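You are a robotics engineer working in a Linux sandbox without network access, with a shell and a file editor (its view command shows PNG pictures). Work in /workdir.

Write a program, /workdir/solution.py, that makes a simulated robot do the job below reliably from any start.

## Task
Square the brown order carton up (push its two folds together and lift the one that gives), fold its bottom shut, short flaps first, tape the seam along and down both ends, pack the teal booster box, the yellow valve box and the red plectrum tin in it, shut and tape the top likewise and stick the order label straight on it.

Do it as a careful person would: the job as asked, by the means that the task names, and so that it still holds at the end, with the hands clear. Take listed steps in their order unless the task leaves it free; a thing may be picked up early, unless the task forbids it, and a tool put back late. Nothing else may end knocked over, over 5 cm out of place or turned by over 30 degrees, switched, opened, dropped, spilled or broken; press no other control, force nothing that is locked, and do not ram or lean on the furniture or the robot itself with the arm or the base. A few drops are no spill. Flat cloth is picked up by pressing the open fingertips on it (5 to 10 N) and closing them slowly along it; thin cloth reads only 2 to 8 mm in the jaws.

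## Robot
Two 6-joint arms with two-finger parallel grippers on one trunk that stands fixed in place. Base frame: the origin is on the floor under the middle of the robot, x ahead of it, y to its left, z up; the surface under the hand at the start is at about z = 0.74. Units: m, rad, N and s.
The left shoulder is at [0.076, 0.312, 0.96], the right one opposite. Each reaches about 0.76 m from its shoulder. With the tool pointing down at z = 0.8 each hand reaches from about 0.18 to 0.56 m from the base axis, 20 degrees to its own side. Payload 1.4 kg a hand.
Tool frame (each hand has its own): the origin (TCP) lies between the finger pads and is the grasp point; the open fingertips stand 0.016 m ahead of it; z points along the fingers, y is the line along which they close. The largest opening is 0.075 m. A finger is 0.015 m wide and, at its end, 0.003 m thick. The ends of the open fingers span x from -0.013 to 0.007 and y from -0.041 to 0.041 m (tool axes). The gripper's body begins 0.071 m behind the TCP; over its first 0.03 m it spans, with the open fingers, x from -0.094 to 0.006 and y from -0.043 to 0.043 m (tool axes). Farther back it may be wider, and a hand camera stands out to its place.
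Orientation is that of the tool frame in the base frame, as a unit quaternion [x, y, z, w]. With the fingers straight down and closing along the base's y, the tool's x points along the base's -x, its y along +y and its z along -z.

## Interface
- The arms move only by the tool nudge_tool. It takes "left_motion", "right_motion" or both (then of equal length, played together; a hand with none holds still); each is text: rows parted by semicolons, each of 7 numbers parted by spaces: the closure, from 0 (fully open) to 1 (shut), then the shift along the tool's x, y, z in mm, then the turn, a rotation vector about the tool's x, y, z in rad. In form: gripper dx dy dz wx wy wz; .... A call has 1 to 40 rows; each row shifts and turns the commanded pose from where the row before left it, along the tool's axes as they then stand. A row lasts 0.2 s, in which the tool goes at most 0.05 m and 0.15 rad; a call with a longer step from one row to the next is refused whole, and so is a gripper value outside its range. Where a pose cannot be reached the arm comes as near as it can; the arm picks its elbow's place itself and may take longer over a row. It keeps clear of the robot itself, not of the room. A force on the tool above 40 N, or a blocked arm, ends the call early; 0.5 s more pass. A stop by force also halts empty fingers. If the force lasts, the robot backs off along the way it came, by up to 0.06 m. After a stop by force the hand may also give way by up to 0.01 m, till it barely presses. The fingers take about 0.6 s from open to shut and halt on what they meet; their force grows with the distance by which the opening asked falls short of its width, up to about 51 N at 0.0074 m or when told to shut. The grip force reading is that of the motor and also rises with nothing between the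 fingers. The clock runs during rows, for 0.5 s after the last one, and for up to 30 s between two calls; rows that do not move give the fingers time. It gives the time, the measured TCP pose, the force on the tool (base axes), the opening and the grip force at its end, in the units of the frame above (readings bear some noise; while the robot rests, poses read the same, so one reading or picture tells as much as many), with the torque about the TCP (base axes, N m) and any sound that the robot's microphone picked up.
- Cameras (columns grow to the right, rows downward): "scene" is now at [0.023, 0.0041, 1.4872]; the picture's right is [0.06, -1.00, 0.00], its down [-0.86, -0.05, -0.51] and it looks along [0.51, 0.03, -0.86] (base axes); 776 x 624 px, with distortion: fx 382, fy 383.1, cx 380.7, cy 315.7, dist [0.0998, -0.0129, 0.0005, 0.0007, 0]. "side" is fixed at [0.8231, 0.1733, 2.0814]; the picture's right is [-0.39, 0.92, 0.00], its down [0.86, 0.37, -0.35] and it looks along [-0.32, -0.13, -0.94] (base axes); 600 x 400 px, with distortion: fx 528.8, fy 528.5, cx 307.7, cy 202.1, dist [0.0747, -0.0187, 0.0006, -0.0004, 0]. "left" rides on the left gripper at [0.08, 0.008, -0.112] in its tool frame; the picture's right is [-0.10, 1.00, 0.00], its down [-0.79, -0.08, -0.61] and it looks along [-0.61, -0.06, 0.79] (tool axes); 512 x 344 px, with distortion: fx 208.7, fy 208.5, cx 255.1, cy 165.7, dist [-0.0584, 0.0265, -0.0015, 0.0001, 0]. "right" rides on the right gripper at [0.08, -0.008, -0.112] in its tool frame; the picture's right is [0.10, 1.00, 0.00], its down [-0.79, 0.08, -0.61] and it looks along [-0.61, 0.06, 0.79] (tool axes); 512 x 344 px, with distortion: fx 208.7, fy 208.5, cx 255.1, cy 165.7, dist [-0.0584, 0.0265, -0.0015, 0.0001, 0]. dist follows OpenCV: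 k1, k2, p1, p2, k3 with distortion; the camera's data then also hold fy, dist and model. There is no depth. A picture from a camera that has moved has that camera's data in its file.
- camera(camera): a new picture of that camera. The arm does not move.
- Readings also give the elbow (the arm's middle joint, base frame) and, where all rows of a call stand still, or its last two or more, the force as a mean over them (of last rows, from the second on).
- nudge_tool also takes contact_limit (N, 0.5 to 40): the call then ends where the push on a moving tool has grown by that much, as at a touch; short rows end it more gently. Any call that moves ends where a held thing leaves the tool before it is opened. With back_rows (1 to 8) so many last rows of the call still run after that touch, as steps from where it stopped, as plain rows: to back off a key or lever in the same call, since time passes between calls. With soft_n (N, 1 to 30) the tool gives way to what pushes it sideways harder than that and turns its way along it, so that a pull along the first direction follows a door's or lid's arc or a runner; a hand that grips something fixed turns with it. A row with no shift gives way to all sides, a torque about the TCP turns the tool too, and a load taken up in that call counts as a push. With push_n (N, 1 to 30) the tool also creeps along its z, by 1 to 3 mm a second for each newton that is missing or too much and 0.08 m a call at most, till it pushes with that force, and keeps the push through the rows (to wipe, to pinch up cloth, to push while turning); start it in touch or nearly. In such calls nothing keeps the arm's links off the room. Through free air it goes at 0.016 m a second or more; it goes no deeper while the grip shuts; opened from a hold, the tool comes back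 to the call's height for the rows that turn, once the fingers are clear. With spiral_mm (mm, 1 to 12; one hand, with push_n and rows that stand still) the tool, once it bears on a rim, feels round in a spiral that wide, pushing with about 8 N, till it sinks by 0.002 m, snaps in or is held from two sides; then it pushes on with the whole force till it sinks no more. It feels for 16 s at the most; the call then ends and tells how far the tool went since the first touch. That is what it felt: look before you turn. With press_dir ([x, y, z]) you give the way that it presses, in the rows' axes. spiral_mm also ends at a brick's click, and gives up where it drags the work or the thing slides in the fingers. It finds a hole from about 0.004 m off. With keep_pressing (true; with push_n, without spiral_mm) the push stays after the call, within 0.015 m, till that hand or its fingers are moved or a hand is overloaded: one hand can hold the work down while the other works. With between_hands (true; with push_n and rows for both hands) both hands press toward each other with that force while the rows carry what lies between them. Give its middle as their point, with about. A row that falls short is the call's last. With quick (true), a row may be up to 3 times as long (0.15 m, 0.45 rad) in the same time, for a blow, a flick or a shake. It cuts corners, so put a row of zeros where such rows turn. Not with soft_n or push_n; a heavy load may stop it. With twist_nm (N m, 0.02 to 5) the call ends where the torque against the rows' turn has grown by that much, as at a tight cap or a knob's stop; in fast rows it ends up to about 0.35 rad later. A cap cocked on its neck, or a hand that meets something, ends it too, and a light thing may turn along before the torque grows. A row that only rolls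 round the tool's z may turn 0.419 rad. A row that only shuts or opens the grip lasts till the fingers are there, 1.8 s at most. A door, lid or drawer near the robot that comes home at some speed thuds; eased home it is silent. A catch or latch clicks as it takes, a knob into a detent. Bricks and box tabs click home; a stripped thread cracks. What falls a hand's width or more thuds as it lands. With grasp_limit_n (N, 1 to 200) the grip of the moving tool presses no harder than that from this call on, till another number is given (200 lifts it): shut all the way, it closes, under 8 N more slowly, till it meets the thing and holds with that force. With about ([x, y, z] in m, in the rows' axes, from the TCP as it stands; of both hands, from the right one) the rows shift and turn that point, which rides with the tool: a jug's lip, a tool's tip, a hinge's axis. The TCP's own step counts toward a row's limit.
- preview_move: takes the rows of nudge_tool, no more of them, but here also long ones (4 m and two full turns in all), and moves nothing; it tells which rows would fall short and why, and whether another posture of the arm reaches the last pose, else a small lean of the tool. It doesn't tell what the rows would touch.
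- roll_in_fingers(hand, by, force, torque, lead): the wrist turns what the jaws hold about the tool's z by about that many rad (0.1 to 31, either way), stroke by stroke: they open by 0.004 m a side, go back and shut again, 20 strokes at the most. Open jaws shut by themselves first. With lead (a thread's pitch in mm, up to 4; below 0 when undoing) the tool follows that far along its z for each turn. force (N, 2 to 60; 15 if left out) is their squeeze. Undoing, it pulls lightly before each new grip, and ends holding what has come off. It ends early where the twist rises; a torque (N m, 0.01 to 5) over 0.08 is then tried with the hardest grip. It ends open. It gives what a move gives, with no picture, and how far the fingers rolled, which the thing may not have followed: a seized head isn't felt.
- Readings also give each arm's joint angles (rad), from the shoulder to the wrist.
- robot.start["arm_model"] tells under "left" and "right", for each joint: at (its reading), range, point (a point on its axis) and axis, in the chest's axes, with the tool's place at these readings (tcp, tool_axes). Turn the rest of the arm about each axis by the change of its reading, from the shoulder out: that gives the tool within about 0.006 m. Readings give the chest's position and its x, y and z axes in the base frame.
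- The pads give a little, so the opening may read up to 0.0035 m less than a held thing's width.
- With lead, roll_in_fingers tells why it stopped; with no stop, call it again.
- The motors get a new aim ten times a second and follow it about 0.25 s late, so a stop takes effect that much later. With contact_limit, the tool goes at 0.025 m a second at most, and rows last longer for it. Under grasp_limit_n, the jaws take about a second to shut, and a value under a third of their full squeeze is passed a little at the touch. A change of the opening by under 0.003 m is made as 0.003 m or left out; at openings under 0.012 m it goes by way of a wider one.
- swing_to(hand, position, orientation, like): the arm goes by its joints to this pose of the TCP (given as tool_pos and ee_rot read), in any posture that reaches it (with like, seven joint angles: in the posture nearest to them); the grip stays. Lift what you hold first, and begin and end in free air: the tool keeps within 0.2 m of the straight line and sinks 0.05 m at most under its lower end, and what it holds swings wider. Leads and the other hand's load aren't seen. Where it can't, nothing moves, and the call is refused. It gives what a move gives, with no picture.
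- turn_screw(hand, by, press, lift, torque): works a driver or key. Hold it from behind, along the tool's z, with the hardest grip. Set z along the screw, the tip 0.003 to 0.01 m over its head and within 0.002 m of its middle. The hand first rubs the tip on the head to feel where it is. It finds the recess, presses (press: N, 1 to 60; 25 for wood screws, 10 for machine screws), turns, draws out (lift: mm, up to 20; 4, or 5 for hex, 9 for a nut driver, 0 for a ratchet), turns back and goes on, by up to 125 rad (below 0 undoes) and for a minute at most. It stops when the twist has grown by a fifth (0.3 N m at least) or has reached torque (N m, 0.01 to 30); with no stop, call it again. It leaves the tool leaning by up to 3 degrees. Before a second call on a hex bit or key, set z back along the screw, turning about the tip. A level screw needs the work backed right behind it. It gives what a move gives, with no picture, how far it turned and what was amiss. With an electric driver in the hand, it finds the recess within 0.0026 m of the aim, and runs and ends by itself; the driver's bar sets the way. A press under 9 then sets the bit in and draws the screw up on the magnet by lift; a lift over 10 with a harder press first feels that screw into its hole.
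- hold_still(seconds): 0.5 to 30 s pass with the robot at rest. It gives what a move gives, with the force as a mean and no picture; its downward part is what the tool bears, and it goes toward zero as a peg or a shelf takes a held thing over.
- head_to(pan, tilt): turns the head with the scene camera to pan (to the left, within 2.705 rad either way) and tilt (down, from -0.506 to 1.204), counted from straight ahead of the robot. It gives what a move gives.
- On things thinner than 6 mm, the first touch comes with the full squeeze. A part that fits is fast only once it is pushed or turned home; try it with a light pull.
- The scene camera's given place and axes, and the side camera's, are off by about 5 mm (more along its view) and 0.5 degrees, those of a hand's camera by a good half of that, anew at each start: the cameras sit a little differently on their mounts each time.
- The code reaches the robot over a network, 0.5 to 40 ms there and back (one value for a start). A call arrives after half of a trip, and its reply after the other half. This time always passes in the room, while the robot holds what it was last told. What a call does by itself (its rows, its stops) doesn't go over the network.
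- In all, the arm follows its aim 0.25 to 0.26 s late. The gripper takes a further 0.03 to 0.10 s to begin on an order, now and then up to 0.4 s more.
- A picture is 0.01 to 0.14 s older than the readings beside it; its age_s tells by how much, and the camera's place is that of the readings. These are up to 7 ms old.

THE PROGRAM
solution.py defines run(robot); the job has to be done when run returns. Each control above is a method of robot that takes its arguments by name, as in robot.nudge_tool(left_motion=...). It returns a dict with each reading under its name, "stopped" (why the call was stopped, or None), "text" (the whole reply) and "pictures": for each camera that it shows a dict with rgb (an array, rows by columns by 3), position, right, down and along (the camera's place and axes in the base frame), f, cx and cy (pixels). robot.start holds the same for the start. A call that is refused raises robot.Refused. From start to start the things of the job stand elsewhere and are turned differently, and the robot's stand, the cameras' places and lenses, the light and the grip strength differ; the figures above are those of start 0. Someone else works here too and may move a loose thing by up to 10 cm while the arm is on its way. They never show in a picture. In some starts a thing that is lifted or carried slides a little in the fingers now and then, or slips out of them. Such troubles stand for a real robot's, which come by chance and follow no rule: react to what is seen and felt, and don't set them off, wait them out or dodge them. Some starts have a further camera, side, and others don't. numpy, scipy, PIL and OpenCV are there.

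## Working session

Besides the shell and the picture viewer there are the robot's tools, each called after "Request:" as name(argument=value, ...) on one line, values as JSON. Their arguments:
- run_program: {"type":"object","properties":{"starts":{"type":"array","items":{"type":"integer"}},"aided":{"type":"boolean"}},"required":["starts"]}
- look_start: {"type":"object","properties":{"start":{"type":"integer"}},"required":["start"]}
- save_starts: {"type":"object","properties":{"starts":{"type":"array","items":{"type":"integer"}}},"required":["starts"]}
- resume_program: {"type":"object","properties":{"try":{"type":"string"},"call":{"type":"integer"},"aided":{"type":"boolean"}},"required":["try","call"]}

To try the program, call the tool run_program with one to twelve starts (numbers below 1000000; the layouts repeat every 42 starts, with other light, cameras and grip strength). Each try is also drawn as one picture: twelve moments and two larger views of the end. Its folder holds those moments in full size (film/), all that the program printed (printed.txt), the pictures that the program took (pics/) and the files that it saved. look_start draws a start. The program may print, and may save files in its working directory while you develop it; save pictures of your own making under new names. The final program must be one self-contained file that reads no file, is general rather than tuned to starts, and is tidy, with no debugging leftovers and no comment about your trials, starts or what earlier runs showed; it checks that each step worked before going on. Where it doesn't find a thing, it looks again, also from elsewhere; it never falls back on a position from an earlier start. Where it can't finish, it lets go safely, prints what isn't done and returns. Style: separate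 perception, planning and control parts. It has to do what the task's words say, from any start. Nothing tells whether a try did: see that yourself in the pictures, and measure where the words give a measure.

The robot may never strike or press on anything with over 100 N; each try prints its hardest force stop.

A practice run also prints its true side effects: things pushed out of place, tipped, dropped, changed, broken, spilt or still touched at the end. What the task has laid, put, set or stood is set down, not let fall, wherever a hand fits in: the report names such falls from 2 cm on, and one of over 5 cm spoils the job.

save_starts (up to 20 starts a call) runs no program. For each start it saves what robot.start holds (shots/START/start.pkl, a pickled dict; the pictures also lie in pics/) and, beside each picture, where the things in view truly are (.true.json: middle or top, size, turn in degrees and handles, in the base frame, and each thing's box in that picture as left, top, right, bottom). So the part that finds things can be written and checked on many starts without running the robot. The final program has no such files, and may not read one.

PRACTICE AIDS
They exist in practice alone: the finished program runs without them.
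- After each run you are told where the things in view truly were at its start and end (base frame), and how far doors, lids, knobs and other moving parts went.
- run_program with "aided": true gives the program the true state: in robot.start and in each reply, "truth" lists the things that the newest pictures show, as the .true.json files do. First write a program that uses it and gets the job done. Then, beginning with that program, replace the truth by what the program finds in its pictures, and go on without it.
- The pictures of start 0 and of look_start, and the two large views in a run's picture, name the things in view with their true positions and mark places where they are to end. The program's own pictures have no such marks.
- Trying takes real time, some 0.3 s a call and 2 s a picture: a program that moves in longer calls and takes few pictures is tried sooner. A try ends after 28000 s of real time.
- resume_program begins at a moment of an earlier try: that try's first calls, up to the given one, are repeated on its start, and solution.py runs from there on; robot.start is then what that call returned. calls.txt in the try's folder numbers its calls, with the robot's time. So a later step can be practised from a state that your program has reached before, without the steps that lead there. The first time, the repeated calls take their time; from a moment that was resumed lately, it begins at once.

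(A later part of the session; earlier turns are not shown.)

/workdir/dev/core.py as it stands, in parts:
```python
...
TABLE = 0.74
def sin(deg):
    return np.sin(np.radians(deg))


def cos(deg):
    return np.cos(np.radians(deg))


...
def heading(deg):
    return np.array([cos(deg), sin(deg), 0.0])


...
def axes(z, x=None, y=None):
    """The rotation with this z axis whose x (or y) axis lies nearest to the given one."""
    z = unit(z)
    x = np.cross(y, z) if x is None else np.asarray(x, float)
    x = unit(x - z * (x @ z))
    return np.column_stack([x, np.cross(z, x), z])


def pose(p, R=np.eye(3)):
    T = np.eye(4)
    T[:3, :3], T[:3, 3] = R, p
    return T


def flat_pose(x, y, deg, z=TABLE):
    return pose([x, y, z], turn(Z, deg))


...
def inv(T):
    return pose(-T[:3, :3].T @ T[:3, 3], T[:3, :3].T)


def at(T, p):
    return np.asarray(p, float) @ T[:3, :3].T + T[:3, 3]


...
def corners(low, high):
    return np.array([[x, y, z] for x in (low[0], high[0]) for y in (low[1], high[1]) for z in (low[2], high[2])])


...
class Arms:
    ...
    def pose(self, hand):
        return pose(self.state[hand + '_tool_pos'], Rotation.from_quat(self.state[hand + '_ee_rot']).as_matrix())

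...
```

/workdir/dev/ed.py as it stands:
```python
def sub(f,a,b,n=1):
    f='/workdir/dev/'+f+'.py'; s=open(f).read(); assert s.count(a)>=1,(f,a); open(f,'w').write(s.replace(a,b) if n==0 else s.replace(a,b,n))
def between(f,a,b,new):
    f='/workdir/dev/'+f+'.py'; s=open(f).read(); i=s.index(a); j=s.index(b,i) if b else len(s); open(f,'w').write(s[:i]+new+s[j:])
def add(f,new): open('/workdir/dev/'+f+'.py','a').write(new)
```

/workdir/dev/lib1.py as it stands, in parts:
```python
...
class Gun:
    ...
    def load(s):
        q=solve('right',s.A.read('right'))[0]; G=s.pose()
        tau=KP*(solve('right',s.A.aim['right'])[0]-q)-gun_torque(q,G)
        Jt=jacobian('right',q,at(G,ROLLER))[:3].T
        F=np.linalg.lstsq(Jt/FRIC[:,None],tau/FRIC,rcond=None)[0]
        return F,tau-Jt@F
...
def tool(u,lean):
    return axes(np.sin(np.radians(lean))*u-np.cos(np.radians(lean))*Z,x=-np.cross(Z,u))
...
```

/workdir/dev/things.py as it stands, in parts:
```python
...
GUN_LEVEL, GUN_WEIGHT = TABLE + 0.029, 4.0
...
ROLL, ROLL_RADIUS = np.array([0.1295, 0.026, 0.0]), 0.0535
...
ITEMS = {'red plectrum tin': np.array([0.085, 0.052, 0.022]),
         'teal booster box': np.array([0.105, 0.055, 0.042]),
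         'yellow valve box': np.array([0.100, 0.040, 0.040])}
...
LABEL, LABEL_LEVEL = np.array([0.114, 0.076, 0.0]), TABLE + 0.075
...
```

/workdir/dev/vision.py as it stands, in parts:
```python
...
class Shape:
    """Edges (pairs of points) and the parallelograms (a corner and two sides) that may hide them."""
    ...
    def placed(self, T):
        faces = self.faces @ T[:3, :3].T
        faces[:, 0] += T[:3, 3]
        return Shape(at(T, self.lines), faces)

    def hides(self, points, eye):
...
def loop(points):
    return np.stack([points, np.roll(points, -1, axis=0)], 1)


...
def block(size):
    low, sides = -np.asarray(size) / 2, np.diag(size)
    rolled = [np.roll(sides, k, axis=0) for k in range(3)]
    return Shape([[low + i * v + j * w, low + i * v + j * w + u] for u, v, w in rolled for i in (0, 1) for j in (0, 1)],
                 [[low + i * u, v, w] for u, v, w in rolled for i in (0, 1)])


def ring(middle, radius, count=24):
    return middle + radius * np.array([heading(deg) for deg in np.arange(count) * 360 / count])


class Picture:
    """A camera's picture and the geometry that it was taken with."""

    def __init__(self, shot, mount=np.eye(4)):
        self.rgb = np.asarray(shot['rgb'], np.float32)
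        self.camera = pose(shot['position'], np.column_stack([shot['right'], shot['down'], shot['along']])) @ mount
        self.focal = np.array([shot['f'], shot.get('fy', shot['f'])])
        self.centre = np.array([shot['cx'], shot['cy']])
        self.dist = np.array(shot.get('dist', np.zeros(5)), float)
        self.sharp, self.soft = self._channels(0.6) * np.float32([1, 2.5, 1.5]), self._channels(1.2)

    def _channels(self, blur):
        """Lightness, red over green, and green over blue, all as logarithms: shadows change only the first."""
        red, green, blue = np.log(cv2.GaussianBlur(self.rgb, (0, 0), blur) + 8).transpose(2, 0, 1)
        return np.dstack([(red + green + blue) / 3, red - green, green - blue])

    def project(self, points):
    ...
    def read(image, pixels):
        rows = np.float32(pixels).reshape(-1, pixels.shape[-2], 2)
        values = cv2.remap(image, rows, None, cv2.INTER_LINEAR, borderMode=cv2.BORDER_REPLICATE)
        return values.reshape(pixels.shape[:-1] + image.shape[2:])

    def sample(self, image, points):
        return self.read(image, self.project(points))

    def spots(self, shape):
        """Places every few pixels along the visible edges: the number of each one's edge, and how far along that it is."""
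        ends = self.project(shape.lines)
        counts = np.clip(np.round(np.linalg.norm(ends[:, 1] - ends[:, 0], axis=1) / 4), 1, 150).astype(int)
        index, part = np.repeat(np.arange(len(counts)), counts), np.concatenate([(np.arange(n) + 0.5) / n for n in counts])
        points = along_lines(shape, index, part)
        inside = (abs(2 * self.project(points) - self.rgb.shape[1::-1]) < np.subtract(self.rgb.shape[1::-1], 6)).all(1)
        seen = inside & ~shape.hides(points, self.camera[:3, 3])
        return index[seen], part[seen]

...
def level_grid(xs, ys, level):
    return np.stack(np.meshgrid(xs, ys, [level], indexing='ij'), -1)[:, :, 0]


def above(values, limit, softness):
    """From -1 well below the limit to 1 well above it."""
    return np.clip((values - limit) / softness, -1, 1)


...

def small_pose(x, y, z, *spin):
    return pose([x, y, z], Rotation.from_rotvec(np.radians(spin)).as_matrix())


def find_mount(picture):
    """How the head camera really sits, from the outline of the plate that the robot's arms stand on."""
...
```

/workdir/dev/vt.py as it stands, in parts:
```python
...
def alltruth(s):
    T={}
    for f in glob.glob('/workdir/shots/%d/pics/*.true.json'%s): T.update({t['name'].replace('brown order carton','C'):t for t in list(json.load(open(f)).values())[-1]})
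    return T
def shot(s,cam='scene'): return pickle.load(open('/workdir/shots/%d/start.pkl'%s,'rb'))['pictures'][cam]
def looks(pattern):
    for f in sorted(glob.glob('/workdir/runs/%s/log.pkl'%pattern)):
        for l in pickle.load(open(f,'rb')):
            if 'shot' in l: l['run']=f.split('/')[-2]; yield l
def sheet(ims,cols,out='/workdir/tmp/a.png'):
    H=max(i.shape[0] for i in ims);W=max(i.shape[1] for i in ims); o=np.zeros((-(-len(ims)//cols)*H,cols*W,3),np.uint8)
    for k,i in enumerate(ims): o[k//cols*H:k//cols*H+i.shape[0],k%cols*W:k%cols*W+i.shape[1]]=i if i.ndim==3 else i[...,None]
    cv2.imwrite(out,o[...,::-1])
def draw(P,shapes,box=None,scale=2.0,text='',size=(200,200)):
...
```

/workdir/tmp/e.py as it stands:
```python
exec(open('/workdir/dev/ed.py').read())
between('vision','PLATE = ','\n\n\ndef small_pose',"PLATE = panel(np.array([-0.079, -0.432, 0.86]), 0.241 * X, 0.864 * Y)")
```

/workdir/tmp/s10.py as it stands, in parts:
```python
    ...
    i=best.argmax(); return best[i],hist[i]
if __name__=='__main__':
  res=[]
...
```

View /workdir/tmp/a.png

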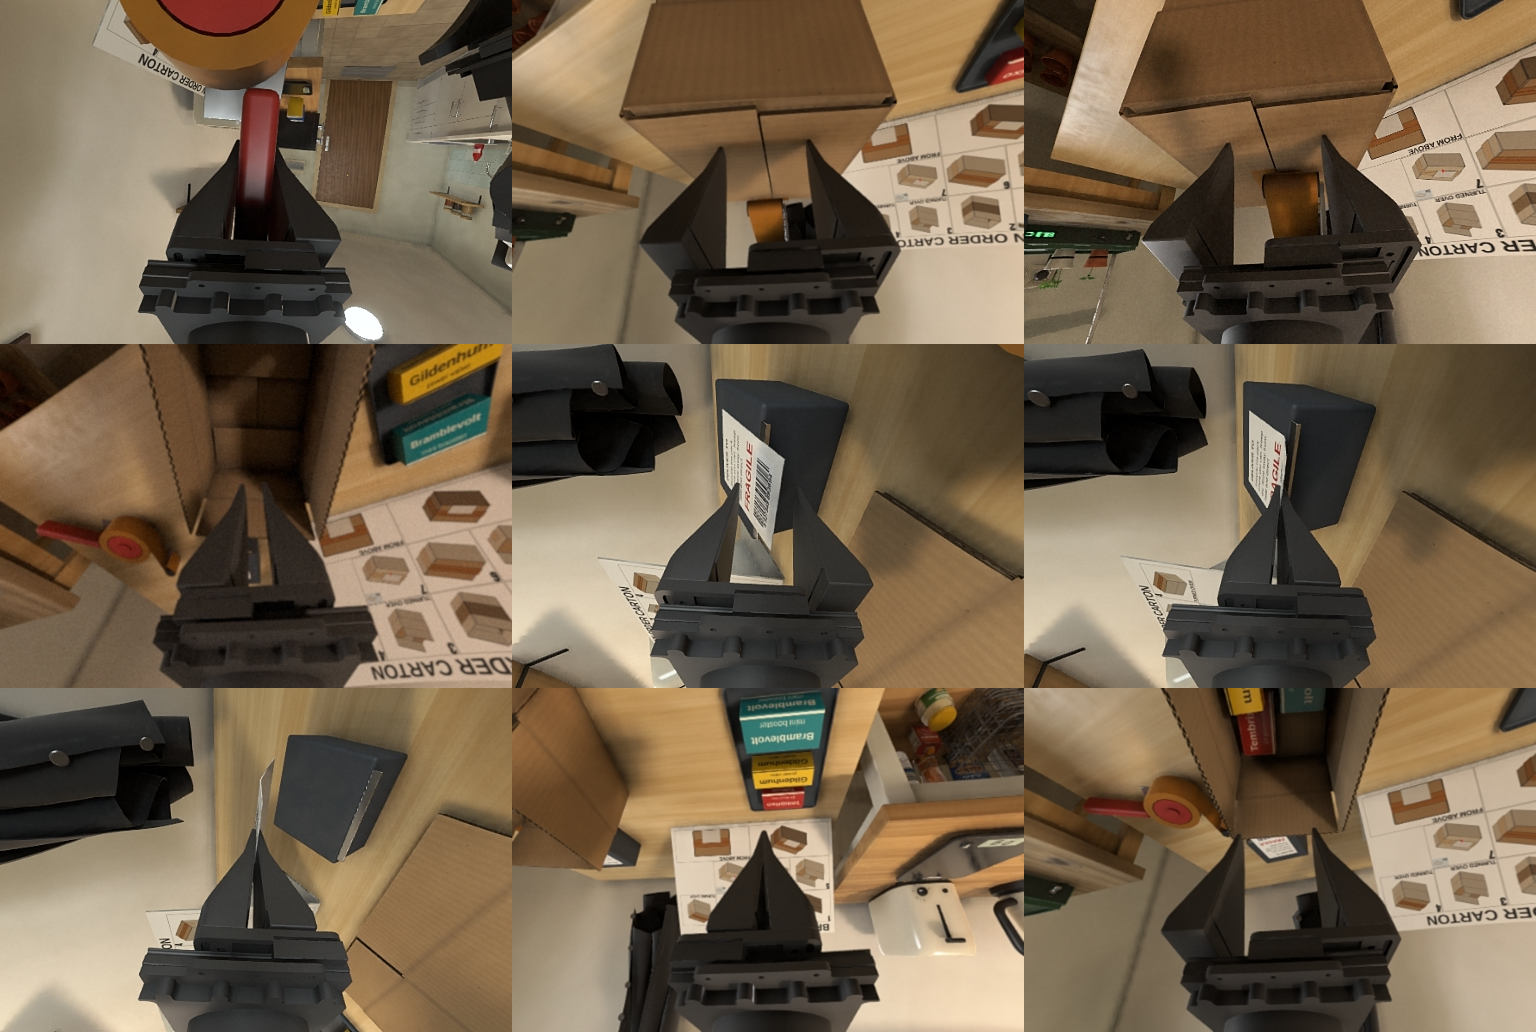

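View /workdir/tmp/b.png

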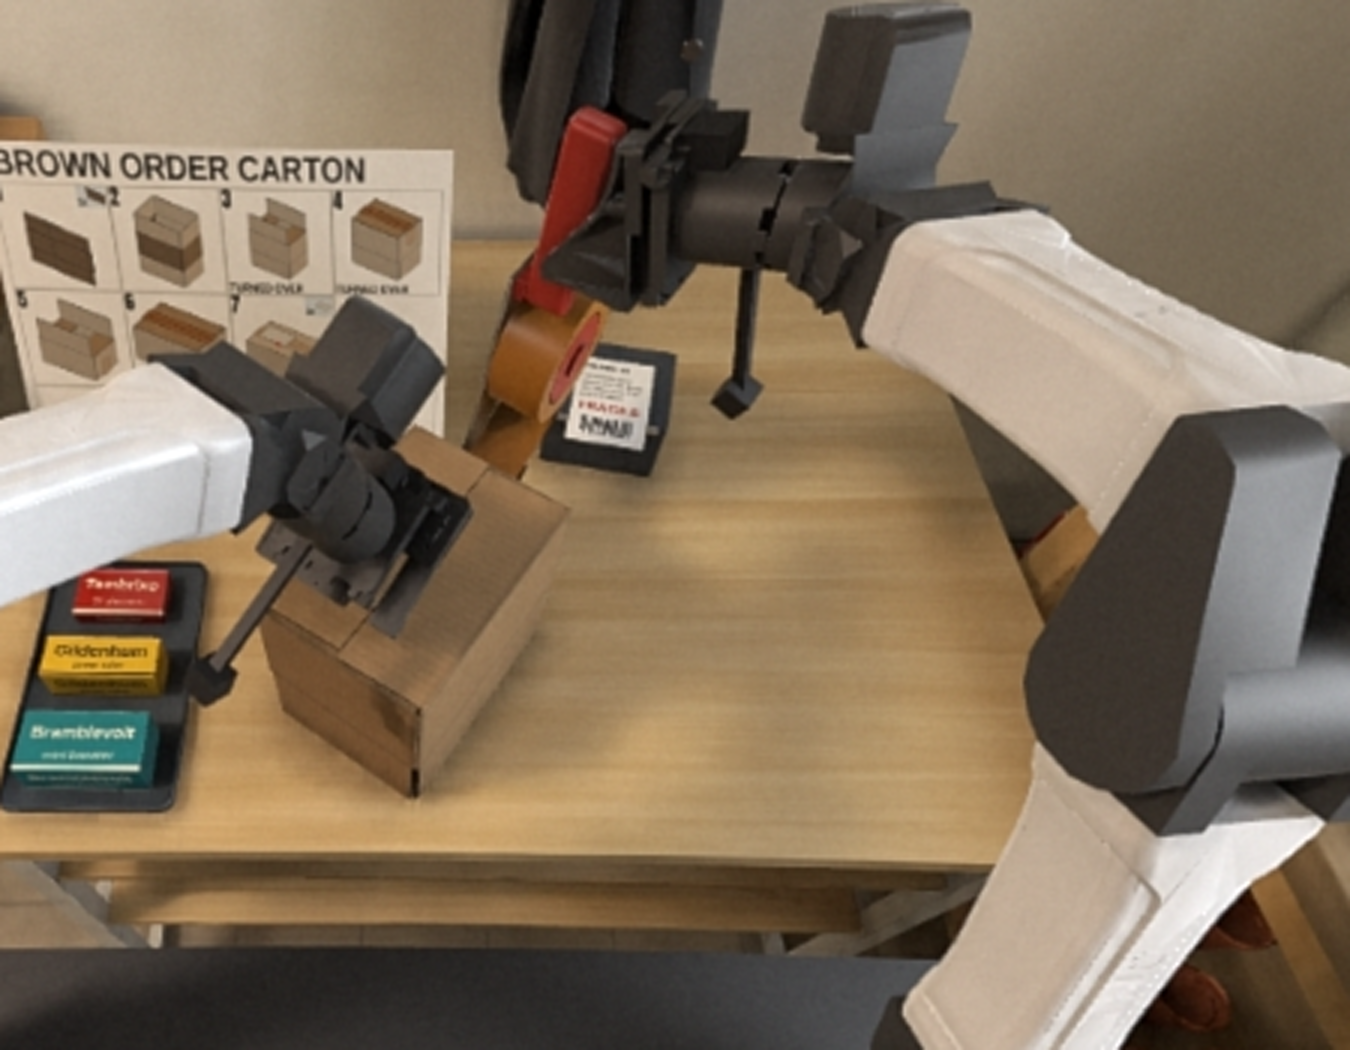

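```bash
cd /workdir; cat > tmp/g1.py <<'E'
exec(open('/workdir/dev/vt.py').read())
out=[]
for s in range(44):
    g=alltruth(s).get('red tape gun')
    if not g: continue
    G=flat_pose(*g['handles'][0][:2],g['yaw'],GUN_LEVEL)
    P=Picture(shot(s,'right')); px=P.project(at(G,[[-.06,0,0],[.25,-.03,0],[.13,.026,0]]))
    ins=((px>10)&(px<(502,334))).all()
    if ins: out.append((s,np.linalg.norm(P.camera[:3,3]-at(G,ROLL)),px.round()))
print([(s,round(d,2)) for s,d,_ in out])
ims=[]
for s,d,px in sorted(out,key=lambda o:o[1])[:6]:
    a=shot(s,'right')['rgb']; ims.append(a)
sheet(ims,3)
E
python3 tmp/g1.py
```

```text
[(2, np.float64(0.47)), (3, np.float64(0.48)), (8, np.float64(0.52)), (9, np.float64(0.45)), (10, np.float64(0.53)), (15, np.float64(0.46)), (18, np.float64(0.49)), (21, np.float64(0.41)), (23, np.float64(0.48)), (26, np.float64(0.4)), (32, np.float64(0.47)), (33, np.float64(0.49)), (37, np.float64(0.42))]
```

View /workdir/tmp/a.png

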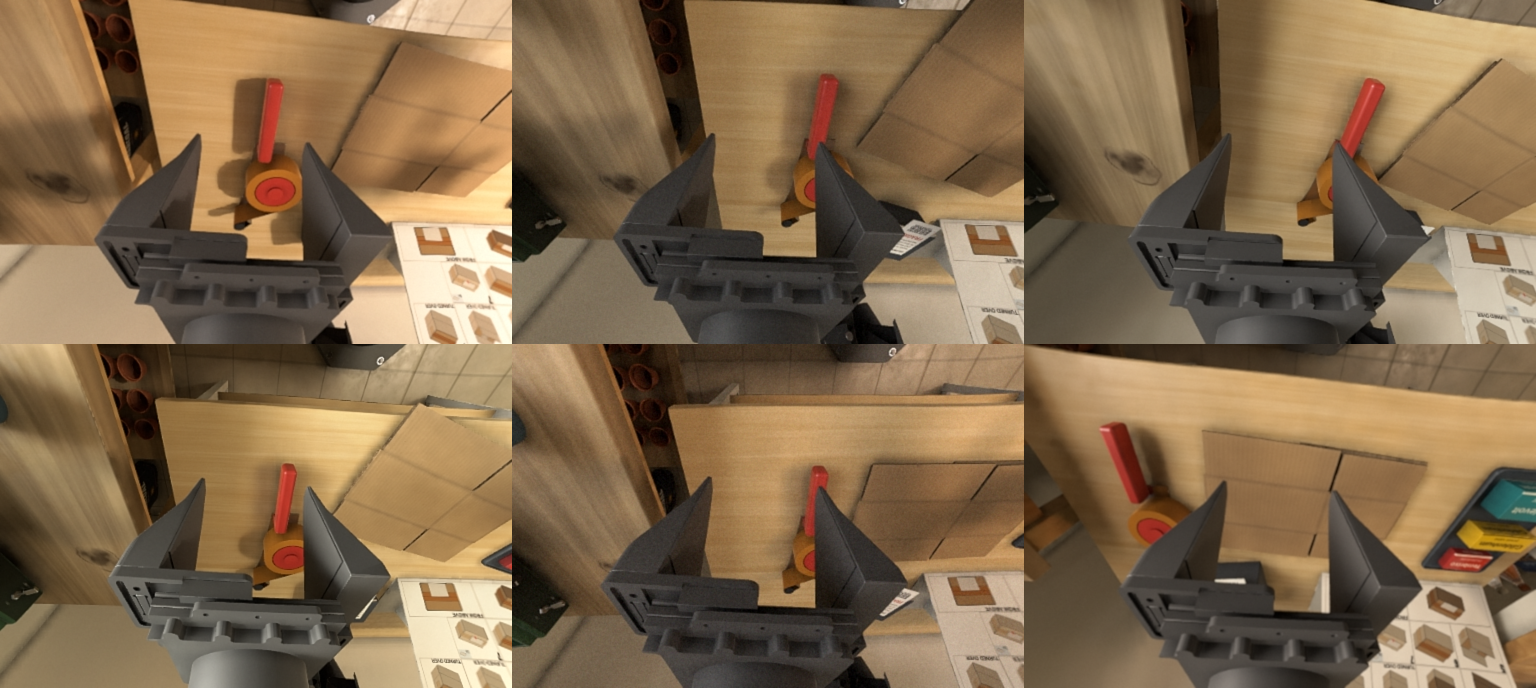

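```bash
cd /workdir; python3 - <<'E'
exec(open('/workdir/dev/ed.py').read())
sub('vision','''def ring(middle, radius, count=24):
    return middle + radius * np.array([heading(deg) for deg in np.arange(count) * 360 / count])
''','''def ring(middle, radius, count=24):
    return middle + radius * np.array([heading(deg) for deg in np.arange(count) * 360 / count])


def drum(middle, radius, height):
    low, high = (ring(middle + way * height / 2 * Z, radius) for way in (-1, 1))
    return Shape(np.vstack([loop(low), loop(high)]), [[a, b - a, height * Z] for a, b in loop(low)]
                 + [[rim[k], rim[k + 2] - rim[k], rim[k - 10] - rim[k]] for rim in (low, high) for k in range(0, 12, 2)])
''')
sub('vision','''    """A camera's picture and the geometry that it was taken with."""

    def __init__(self, shot, mount=np.eye(4)):''','''    """A camera's picture and the geometry that it was taken with. It is blind behind each set of points in cover."""

    def __init__(self, shot, mount=np.eye(4), cover=()):''')
sub('vision','''self._channels(1.2)

''','''self._channels(1.2)
        self.free = np.ones(self.rgb.shape[:2], np.float32)
        for points in cover:
            cv2.fillConvexPoly(self.free, cv2.convexHull(np.int32(self.project(points))), 0)
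        self.free = cv2.erode(self.free, np.ones((7, 7)), borderValue=0)

''')
sub('vision','''        inside = (abs(2 * self.project(points) - self.rgb.shape[1::-1]) < np.subtract(self.rgb.shape[1::-1], 6)).all(1)
        seen = inside & ~shape.hides(points, self.camera[:3, 3])''','''        seen = (self.sample(self.free, points) > 0.5) & ~shape.hides(points, self.camera[:3, 3])''')
sub('vision','''def small_pose(''','''def hand_cover(tool, width):
    """The fingers and the body of a gripper."""
    finger = np.vstack([corners((-0.013, -0.001, 0.012), (0.007, 0.003, 0.017)), corners((-0.03, -0.001, -0.03), (0.007, 0.012, -0.03)),
                        corners((-0.08, -0.001, -0.07), (0.007, 0.024, -0.055))]) + width / 2 * Y
    return [at(tool, part) for part in (finger, finger * (1, -1, 1), corners((-0.094, -0.05, -0.14), (0.008, 0.05, -0.066)))]


def small_pose(''')
E
cat > tmp/g2.py <<'E'
exec(open('/workdir/dev/vt.py').read())
from PIL import Image
def runpic(p):
    f=glob.glob('/workdir/runs/'+p)[0]; d=json.load(open(f.replace('.png','.json'))); d['rgb']=np.array(Image.open(f).convert('RGB')); return d
def toolof(sh,hand):
    C=Picture(sh).camera; s=1 if hand=='left' else -1
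    M=pose([.08,.008*s,-.112],np.column_stack([[-.10*s,1,0],[-.79,-.08*s,-.61],[-.61,-.06*s,.79]])); M[:3,:3]=Rotation.from_matrix(M[:3,:3]).as_matrix()
    return C@inv(M)
if __name__=='__main__':
    ims=[]
    for sh,h,w in [(shot(26,'right'),'right',.075),(shot(21,'left'),'left',.075),(runpic('061*/pics/004_right.png'),'right',.04),(runpic('040*/pics/162_right.png'),'right',.024),(runpic('059*/pics/293_left.png'),'left',0),(runpic('040*/pics/163_left.png'),'left',.06)]:
        P=Picture(sh,cover=hand_cover(toolof(sh,h),w)); a=P.rgb.copy(); a[...,2]+=90*(1-P.free); ims.append(np.uint8(a.clip(0,255)))
    sheet(ims,3)
E
python3 tmp/g2.py
```

```text
(no output)
```

View /workdir/tmp/a.png

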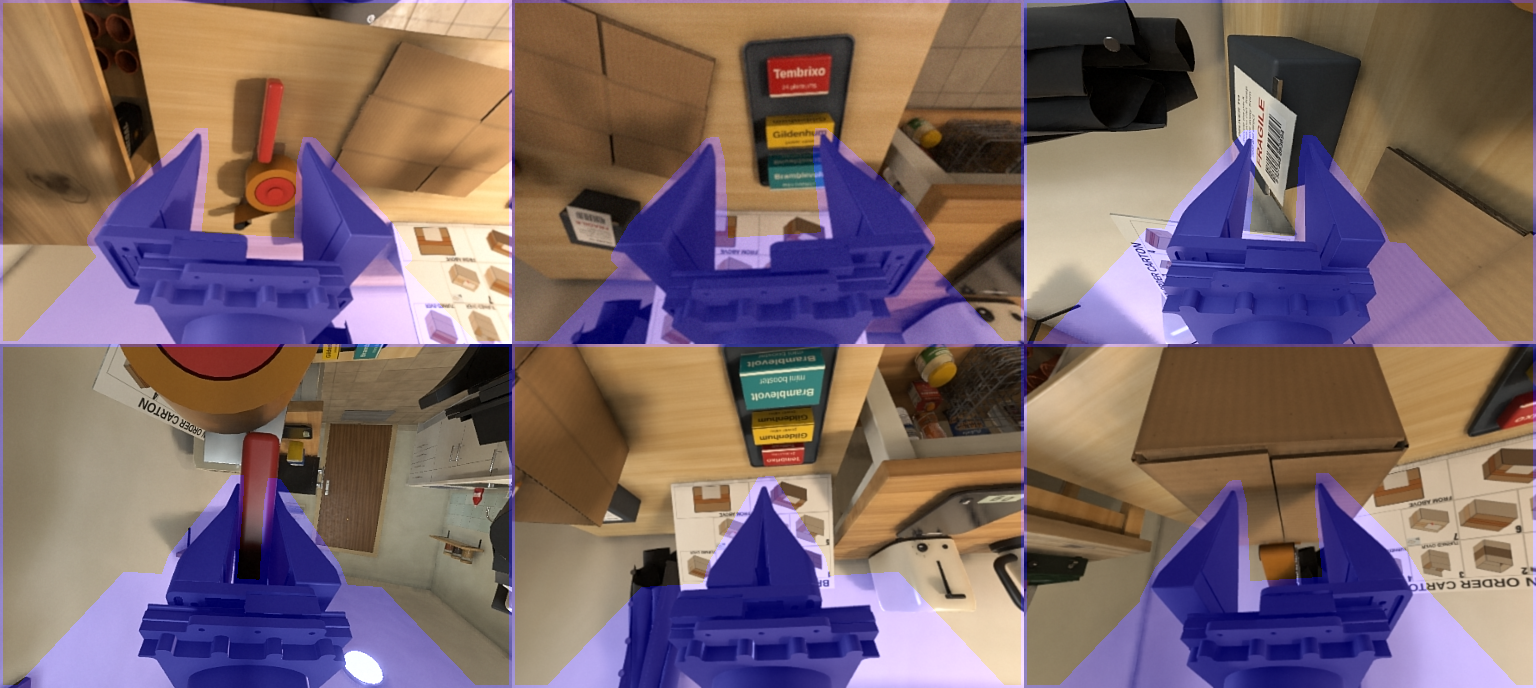

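```bash
cd /workdir; cat > tmp/g3.py <<'E'
exec(open('/workdir/dev/vt.py').read())
S=collections.defaultdict(list)
for s in range(44):
    T=alltruth(s); P=Picture(shot(s))
    tab=np.median(P.sample(P.soft,level_grid(np.arange(.38,.8,.01),np.arange(-.5,.3,.01),TABLE)).reshape(-1,3),0); S['table'].append(tab)
    vis=json.load(open('/workdir/shots/%d/pics/000_scene.true.json'%s)); vis={t['name'] for t in list(vis.values())[-1]}
    for n in ITEMS:
        if n in vis:
            t=T[n]; I=flat_pose(*t['centre'][:2],t['yaw'],t['centre'][2]); sz=ITEMS[n]
            pts=at(I,level_grid(np.linspace(-.4,.4,9)*sz[0],np.linspace(-.4,.4,7)*sz[1],sz[2]/2)); S[n].append(np.median(P.sample(P.soft,pts).reshape(-1,3),0))
    if 'red tape gun' in vis:
        g=T['red tape gun']; G=flat_pose(*g['handles'][0][:2],g['yaw'],GUN_LEVEL)
        S['hub'].append(np.median(P.sample(P.soft,at(G,ring(ROLL+.025*Z,.02))),0)); S['roll'].append(np.median(P.sample(P.soft,at(G,ring(ROLL+.025*Z,.046))),0))
    if 'order label' in vis:
        l=T['order label']; L=flat_pose(*l['centre'][:2],l['yaw']+90,LABEL_LEVEL)
        v=P.sample(P.soft,at(L,level_grid(np.linspace(-.04,.04,9),np.linspace(-.03,.03,7),0))).reshape(-1,3); S['label'].append(np.median(v,0))
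        S['feeder'].append(np.median(P.sample(P.soft,at(L,[[x,y,0] for x in (0,.02,.04,.06) for y in (-.05,.05)])),0))
for k,v in S.items(): v=np.array(v); print(k,len(v),*np.percentile(v,[0,15,50,85,100],axis=0).T.round(2))
E
python3 tmp/g3.py
```

```text
table 44 [4.35 4.54 4.65 4.81 4.95] [0.05 0.11 0.18 0.23 0.26] [0.11 0.14 0.21 0.35 0.42]
red plectrum tin 44 [3.84 4.19 4.44 4.63 4.76] [0.07 0.57 0.77 0.88 1.04] [0.03 0.13 0.17 0.2  0.25]
teal booster box 44 [3.24 4.39 4.56 4.71 4.97] [-0.71 -0.6  -0.46 -0.31  0.09] [0.   0.04 0.07 0.1  0.16]
yellow valve box 44 [3.4  4.26 4.52 4.7  4.87] [0.05 0.19 0.24 0.29 0.37] [0.08 0.77 1.1  1.31 1.5 ]
label 44 [3.73 3.84 4.96 5.24 5.34] [0.01 0.05 0.09 0.13 0.22] [0.04 0.08 0.11 0.15 0.2 ]
feeder 44 [3.72 3.99 4.23 5.04 5.29] [-0.03  0.03  0.09  0.13  0.22] [0.   0.04 0.11 0.15 0.2 ]
hub 14 [3.58 4.04 4.16 4.4  4.96] [0.12 0.97 1.1  1.13 1.18] [0.16 0.18 0.23 0.26 0.28]
roll 14 [3.85 4.14 4.32 4.58 4.96] [0.12 0.41 0.47 0.53 0.54] [0.16 0.4  0.72 0.82 0.93]
```

```bash
cd /workdir; cat > tmp/g4.py <<'E'
exec(open('/workdir/tmp/g2.py').read().split("if __name__")[0])
def gshape(hl=.12,hw=.024,hz=.034,hx=0,R=ROLL_RADIUS,r=.038,top=.024,dx=0,dy=0):
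    c=ROLL+(dx,dy,0)
    return block((hl,hw,hz)).placed(pose([hx,0,0]))+drum(c,R,2*top)+Shape(loop(ring(c+(top+.001)*Z,r)))
ims=[]
for l in list(looks('070*'))+list(looks('066*')):
    if l.get('what','room')!='room' or 'red tape gun' not in l['truth'] or l['t']>10: continue
    P=Picture(l['shot']); P=Picture(l['shot'],find_mount(P)); g=l['truth']['red tape gun']; G=flat_pose(*g['handles'][0][:2],g['yaw'],GUN_LEVEL)
    red=np.minimum(above(P.soft[...,1],.65,.15),above(-P.soft[...,2],-.5,.15))
    n=P.fit(lambda *a:gshape(*a).placed(G),(.12,.024,.034,0,.0535,.038,.024,0,0),[.004]*9)
    print(l['run'],n*1000); ims.append(draw(P,[gshape().placed(G)],scale=3.5,size=(110,130)))
    if len(ims)==4: break
lg=pickle.load(open('/workdir/runs/069_start33/log.pkl','rb'))
M=find_mount(Picture([l for l in looks('066_start33')][0]['shot']))
for k in (170,185,210,225):
    sh=runpic('069*/pics/%d_scene.png'%k); P=Picture(sh,M)
    t=float([c.split() for c in open('/workdir/runs/069_start33/calls.txt') if c.split()[0]==str(k)][0][1])
    st=min([l for l in lg if 'goal' in l],key=lambda l:abs(l['t']-t))['state']; tool=pose(st['right_tool_pos'],Rotation.from_quat(st['right_ee_rot']).as_matrix())
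    TAP=pose([.035,0,0],axes([sin(15),0,-cos(15)],y=-Y)); G=tool@inv(TAP)
    ims.append(draw(P,[gshape().placed(G)],scale=3.5,size=(110,130)))
sheet(ims,4)
E
python3 tmp/g4.py
```

```text
070_start21 [122.742  20.063  29.608   5.187  54.049  36.979  23.712   0.85    0.937]
070_start3 [122.277  17.1    33.891   3.378  53.531  37.566  23.723  -0.086   0.754]
070_start33 [121.251  18.182  32.571   4.619  54.222  37.184  23.127   0.827  -0.312]
066_start21 [123.456  19.019  31.225   4.832  54.129  37.145  22.819   1.701   0.758]Traceback (most recent call last):
  File "/workdir/tmp/g4.py", line 17, in <module>
    t=float([c.split() for c in open('/workdir/runs/069_start33/calls.txt') if c.split()[0]==str(k)][0][1])
            ~~~~~~~~~~~~~~~~~~~~~~~~~~~~~~~~~~~~~~~~~~~~~~~~~~~~~~~~~~~~~~~~~~~~~~~~~~~~~~~~~~~~~~~~^^^
IndexError: list index out of range
```

View /workdir/tmp/a.png

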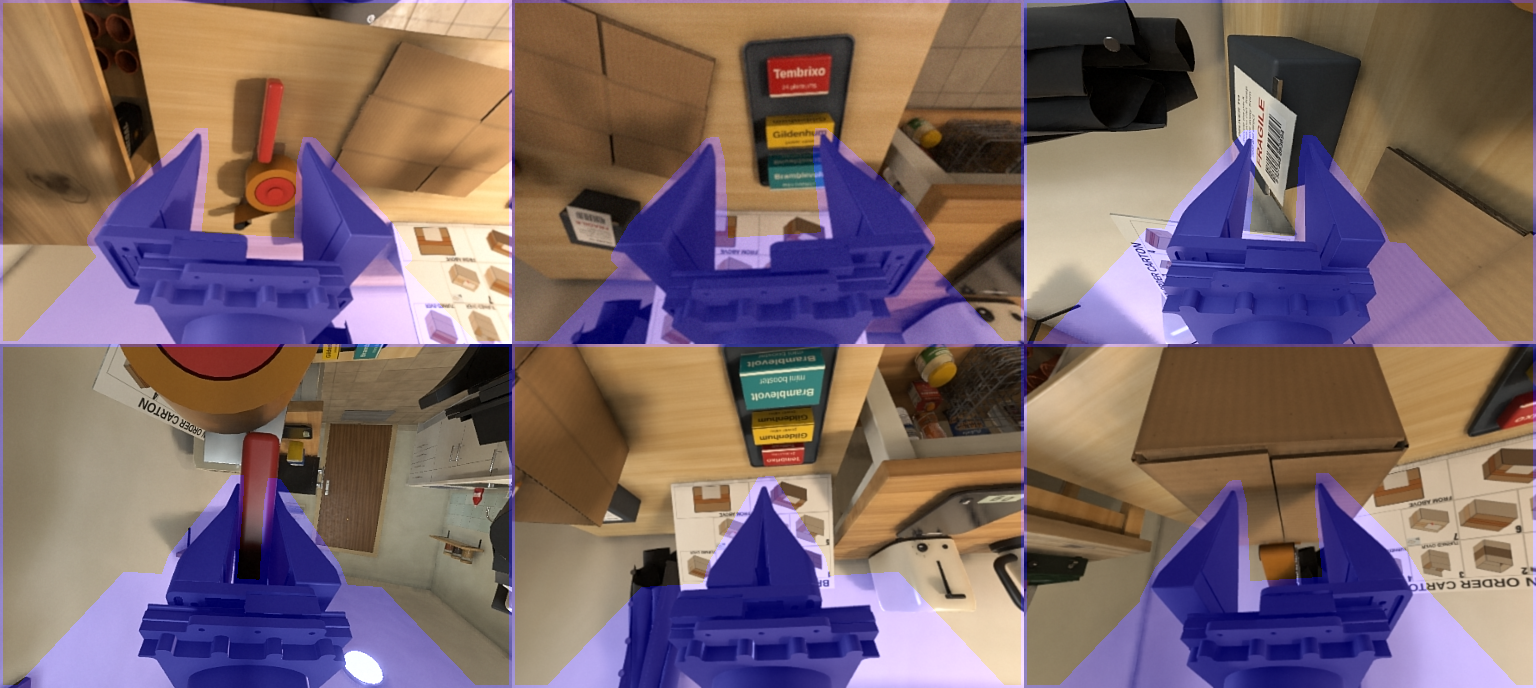

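```bash
cd /workdir; sed -n 1,12p runs/069_start33/calls.txt | cut -c1-120; grep -n camera runs/069_start33/calls.txt | cut -c1-60 | tail -26 | tr '\n' ';'; cat runs/069_start33/printed.txt | cut -c1-170 | head -40
```

```text
1 1.2 s head_to
2 4.6 s nudge_tool
3 4.6 s camera
4 4.6 s camera
5 4.7 s camera
6 4.8 s camera
7 10.1 s nudge_tool
8 11.2 s nudge_tool
9 12.3 s nudge_tool
10 15.7 s nudge_tool
11 17.4 s nudge_tool
12 21.0 s nudge_tool
62:62 143.0 s camera;70:70 160.4 s camera;87:87 197.8 s camera;124:124 255.1 s camera;139:139 279.1 s camera;142:142 280.7 s camera;145:145 281.8 s camera;148:148 283.0 s camera;151:151 284.4 s camera;154:154 285.7 s camera;157:157 286.9 s camera;160:160 288.1 s camera;163:163 289.6 s camera;166:166 291.4 s camera;169:169 293.6 s camera;170:170 293.6 s camera;179:179 302.6 s camera;182:182 304.6 s camera;185:185 306.5 s camera;188:188 308.5 s camera;191:191 310.9 s camera;194:194 312.2 s camera;197:197 313.4 s camera;200:200 314.6 s camera;203:203 316.8 s camera;206:206 318.5 s camera;   width 0.0218
   look 255.1 [0.4, -0.082, 0.866] -34.0 90 fb=53 lw=87
   width 0.0218
   ready 279.1 [-151   -1  -48] 3 F [ 0.  -0.7 -0.4] L [ -3   0 -21] true [-132  -13  -44] -2 [ 1 76] -34.0
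   touch 280.7 [-142   -3  -52] 3 F [ 3.1 -0.3  0.7] L [ -3   0 -21] true [-130  -15  -51] 0 [ 1 76] -34.0
   press 281.8 [-138   -3  -52] 3 F [ 6.8 -0.1  0.6] L [ -3   0 -21] true [-128  -14  -51] 0 [ 1 76] -34.0 rip
   up 283.0 [-138   -7  -34] 3 F [6.7 0.  1.7] L [ -3   0 -21] true [-128  -17  -33] 0 [ 1 76] -34.0 rip
   up 284.4 [-138   -8  -16] 3 F [6.7 0.8 1.9] L [ -3   0 -21] true [-128  -20  -15] 0 [ 1 76] -34.0
   rim 285.7 [-109  -17    9] 0 F [0.5 1.9 1. ] L [ -3   0 -21] true [-92 -29  12] -4 [ 1 76] -34.0
   rim 286.9 [-112  -11   15] 1 F [-0.2  1.5  1.1] L [ -3   0 -21] true [-94 -23  17] -3 [ 1 76] -34.0
   rim 288.1 [-110   -7   18] 2 F [-0.1  1.5  1.3] L [ -3   0 -21] true [-93 -21  19] -1 [ 1 76] -34.0
   top 289.6 [-86   1   9] 4 F [-0.1  0.5 -3.2] L [ -3   0 -21] true [-69 -12  11] 0 [ 1 76] -34.0 snap, rip
   top 291.4 [-66   0  10] 7 F [ 0.2  0.1 -5.5] L [ -3   0 -21] true [-49 -15  11] 4 [ 1 76] -34.0 rip
   top 293.6 [-12   0  11] 8 F [ 0.3 -0.1 -5.5] L [ -3   0 -21] true [  6 -16  11] 4 [ 1 76] -34.0 rip
  PV 293.6 left hand would fall short: row 5, 6 (row 5: the arm would meet the other arm; short by 0.012 m and 0.035 rad; no clear posture reaches the last pose from here
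   top 302.6 [25 -2 14] 13 F [-0.1 -0.5 -6.1] L [ -1   1 -20] true [ 41 -17  11] 10 [ 6 70] -36.0 rip
   top 304.6 [51 -3 16] 18 F [-0.1 -0.5 -6.3] L [ -1   1 -20] true [ 67 -20  12] 16 [ 6 70] -36.0 rip
   top 306.5 [77 -6 18] 24 F [-0.2 -0.6 -6.6] L [ -1   1 -21] true [ 92 -26  12] 22 [ 6 70] -36.0 rip
   top 308.5 [110   7 -11] 30 F [-0.1  0.8 -3.1] L [ -1   1 -21] true [126 -12 -23] 27 [ 6 70] -36.0 rip, snap
   top 310.9 [129   7 -13] 42 F [-0.8 -1.2 -0.4] L [ -1   1 -21] true [144 -14 -30] 39 [ 7 70] -36.0
   corner 312.2 [114  13  -4] 48 F [-1.1 -0.7  0.4] L [ -1   1 -21] true [127 -10 -21] 46 [ 7 70] -36.0
   corner 313.4 [112  12   1] 52 F [-1.9 -0.5  0.2] L [ -1   1 -21] true [125 -12 -17] 49 [ 7 70] -36.0
   corner 314.6 [111   8   5] 54 F [-2.4 -0.2  0.3] L [ -1   1 -21] true [126 -18 -13] 51 [ 6 70] -36.0
   down 316.7 [113   7 -50] 54 F [-3.6 -0.6 -0.5] L [ -1   1 -21] true [126 -19 -68] 51 [ 6 70] -36.0
   cut 318.5 [111   2 -47] 44 F [-2.6  0.3 -0.5] L [ -1   1 -21] true [127 -22 -63] 42 [ 5 71] -36.0
  PV 318.5 right hand would fall short: row 9, 10, 11, 12, 13, 14 (row 9: the arm would meet the other arm; short by 0.008 m and 0.0 rad; another posture of the arm reach
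```

```bash
cd /workdir; cat > tmp/g4.py <<'E'
exec(open('/workdir/tmp/g2.py').read().split("if __name__")[0])
def gshape(hl=.122,hw=.021,hz=.032,hx=.003,R=ROLL_RADIUS,r=.0375,top=.024,dx=0,dy=0):
    c=ROLL+(dx,dy,0)
    return block((hl,hw,hz)).placed(pose([hx,0,0]))+drum(c,R,2*top)+Shape(loop(ring(c+(top+.001)*Z,r)))
ims=[]
lg=pickle.load(open('/workdir/runs/069_start33/log.pkl','rb'))
M=find_mount(Picture([l for l in looks('066_start33')][0]['shot']))
ts=[279.1,280.7,281.8,283.0,284.4,285.7,286.9,288.1,289.6,291.4,293.6,302.6,304.6,306.5,308.5,310.9,312.2,313.4,314.6,316.7,318.5]
ks=[170,173,176,179,182,185,188,191,194,197,200,210,213,216,219,222,225,228,231,234,237]
TAP=pose([.035,0,0],axes([sin(15),0,-cos(15)],y=-Y))
def held():
  for k,t in zip(ks,ts):
    sh=runpic('069*/pics/%d_scene.png'%k)
    st=min([l for l in lg if 'goal' in l],key=lambda l:abs(l['t']-t))['state']; tool=pose(st['right_tool_pos'],Rotation.from_quat(st['right_ee_rot']).as_matrix())
    yield sh,tool@inv(TAP),tool
if __name__=='__main__':
  for i,(sh,G,tool) in enumerate(held()):
    if i in(0,7,9,10,12,14,16,19): ims.append(draw(Picture(sh,M),[gshape().placed(G)],scale=2.6,size=(145,170)))
  sheet(ims,4)
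E
python3 tmp/g4.py
```

```text
(no output)
```

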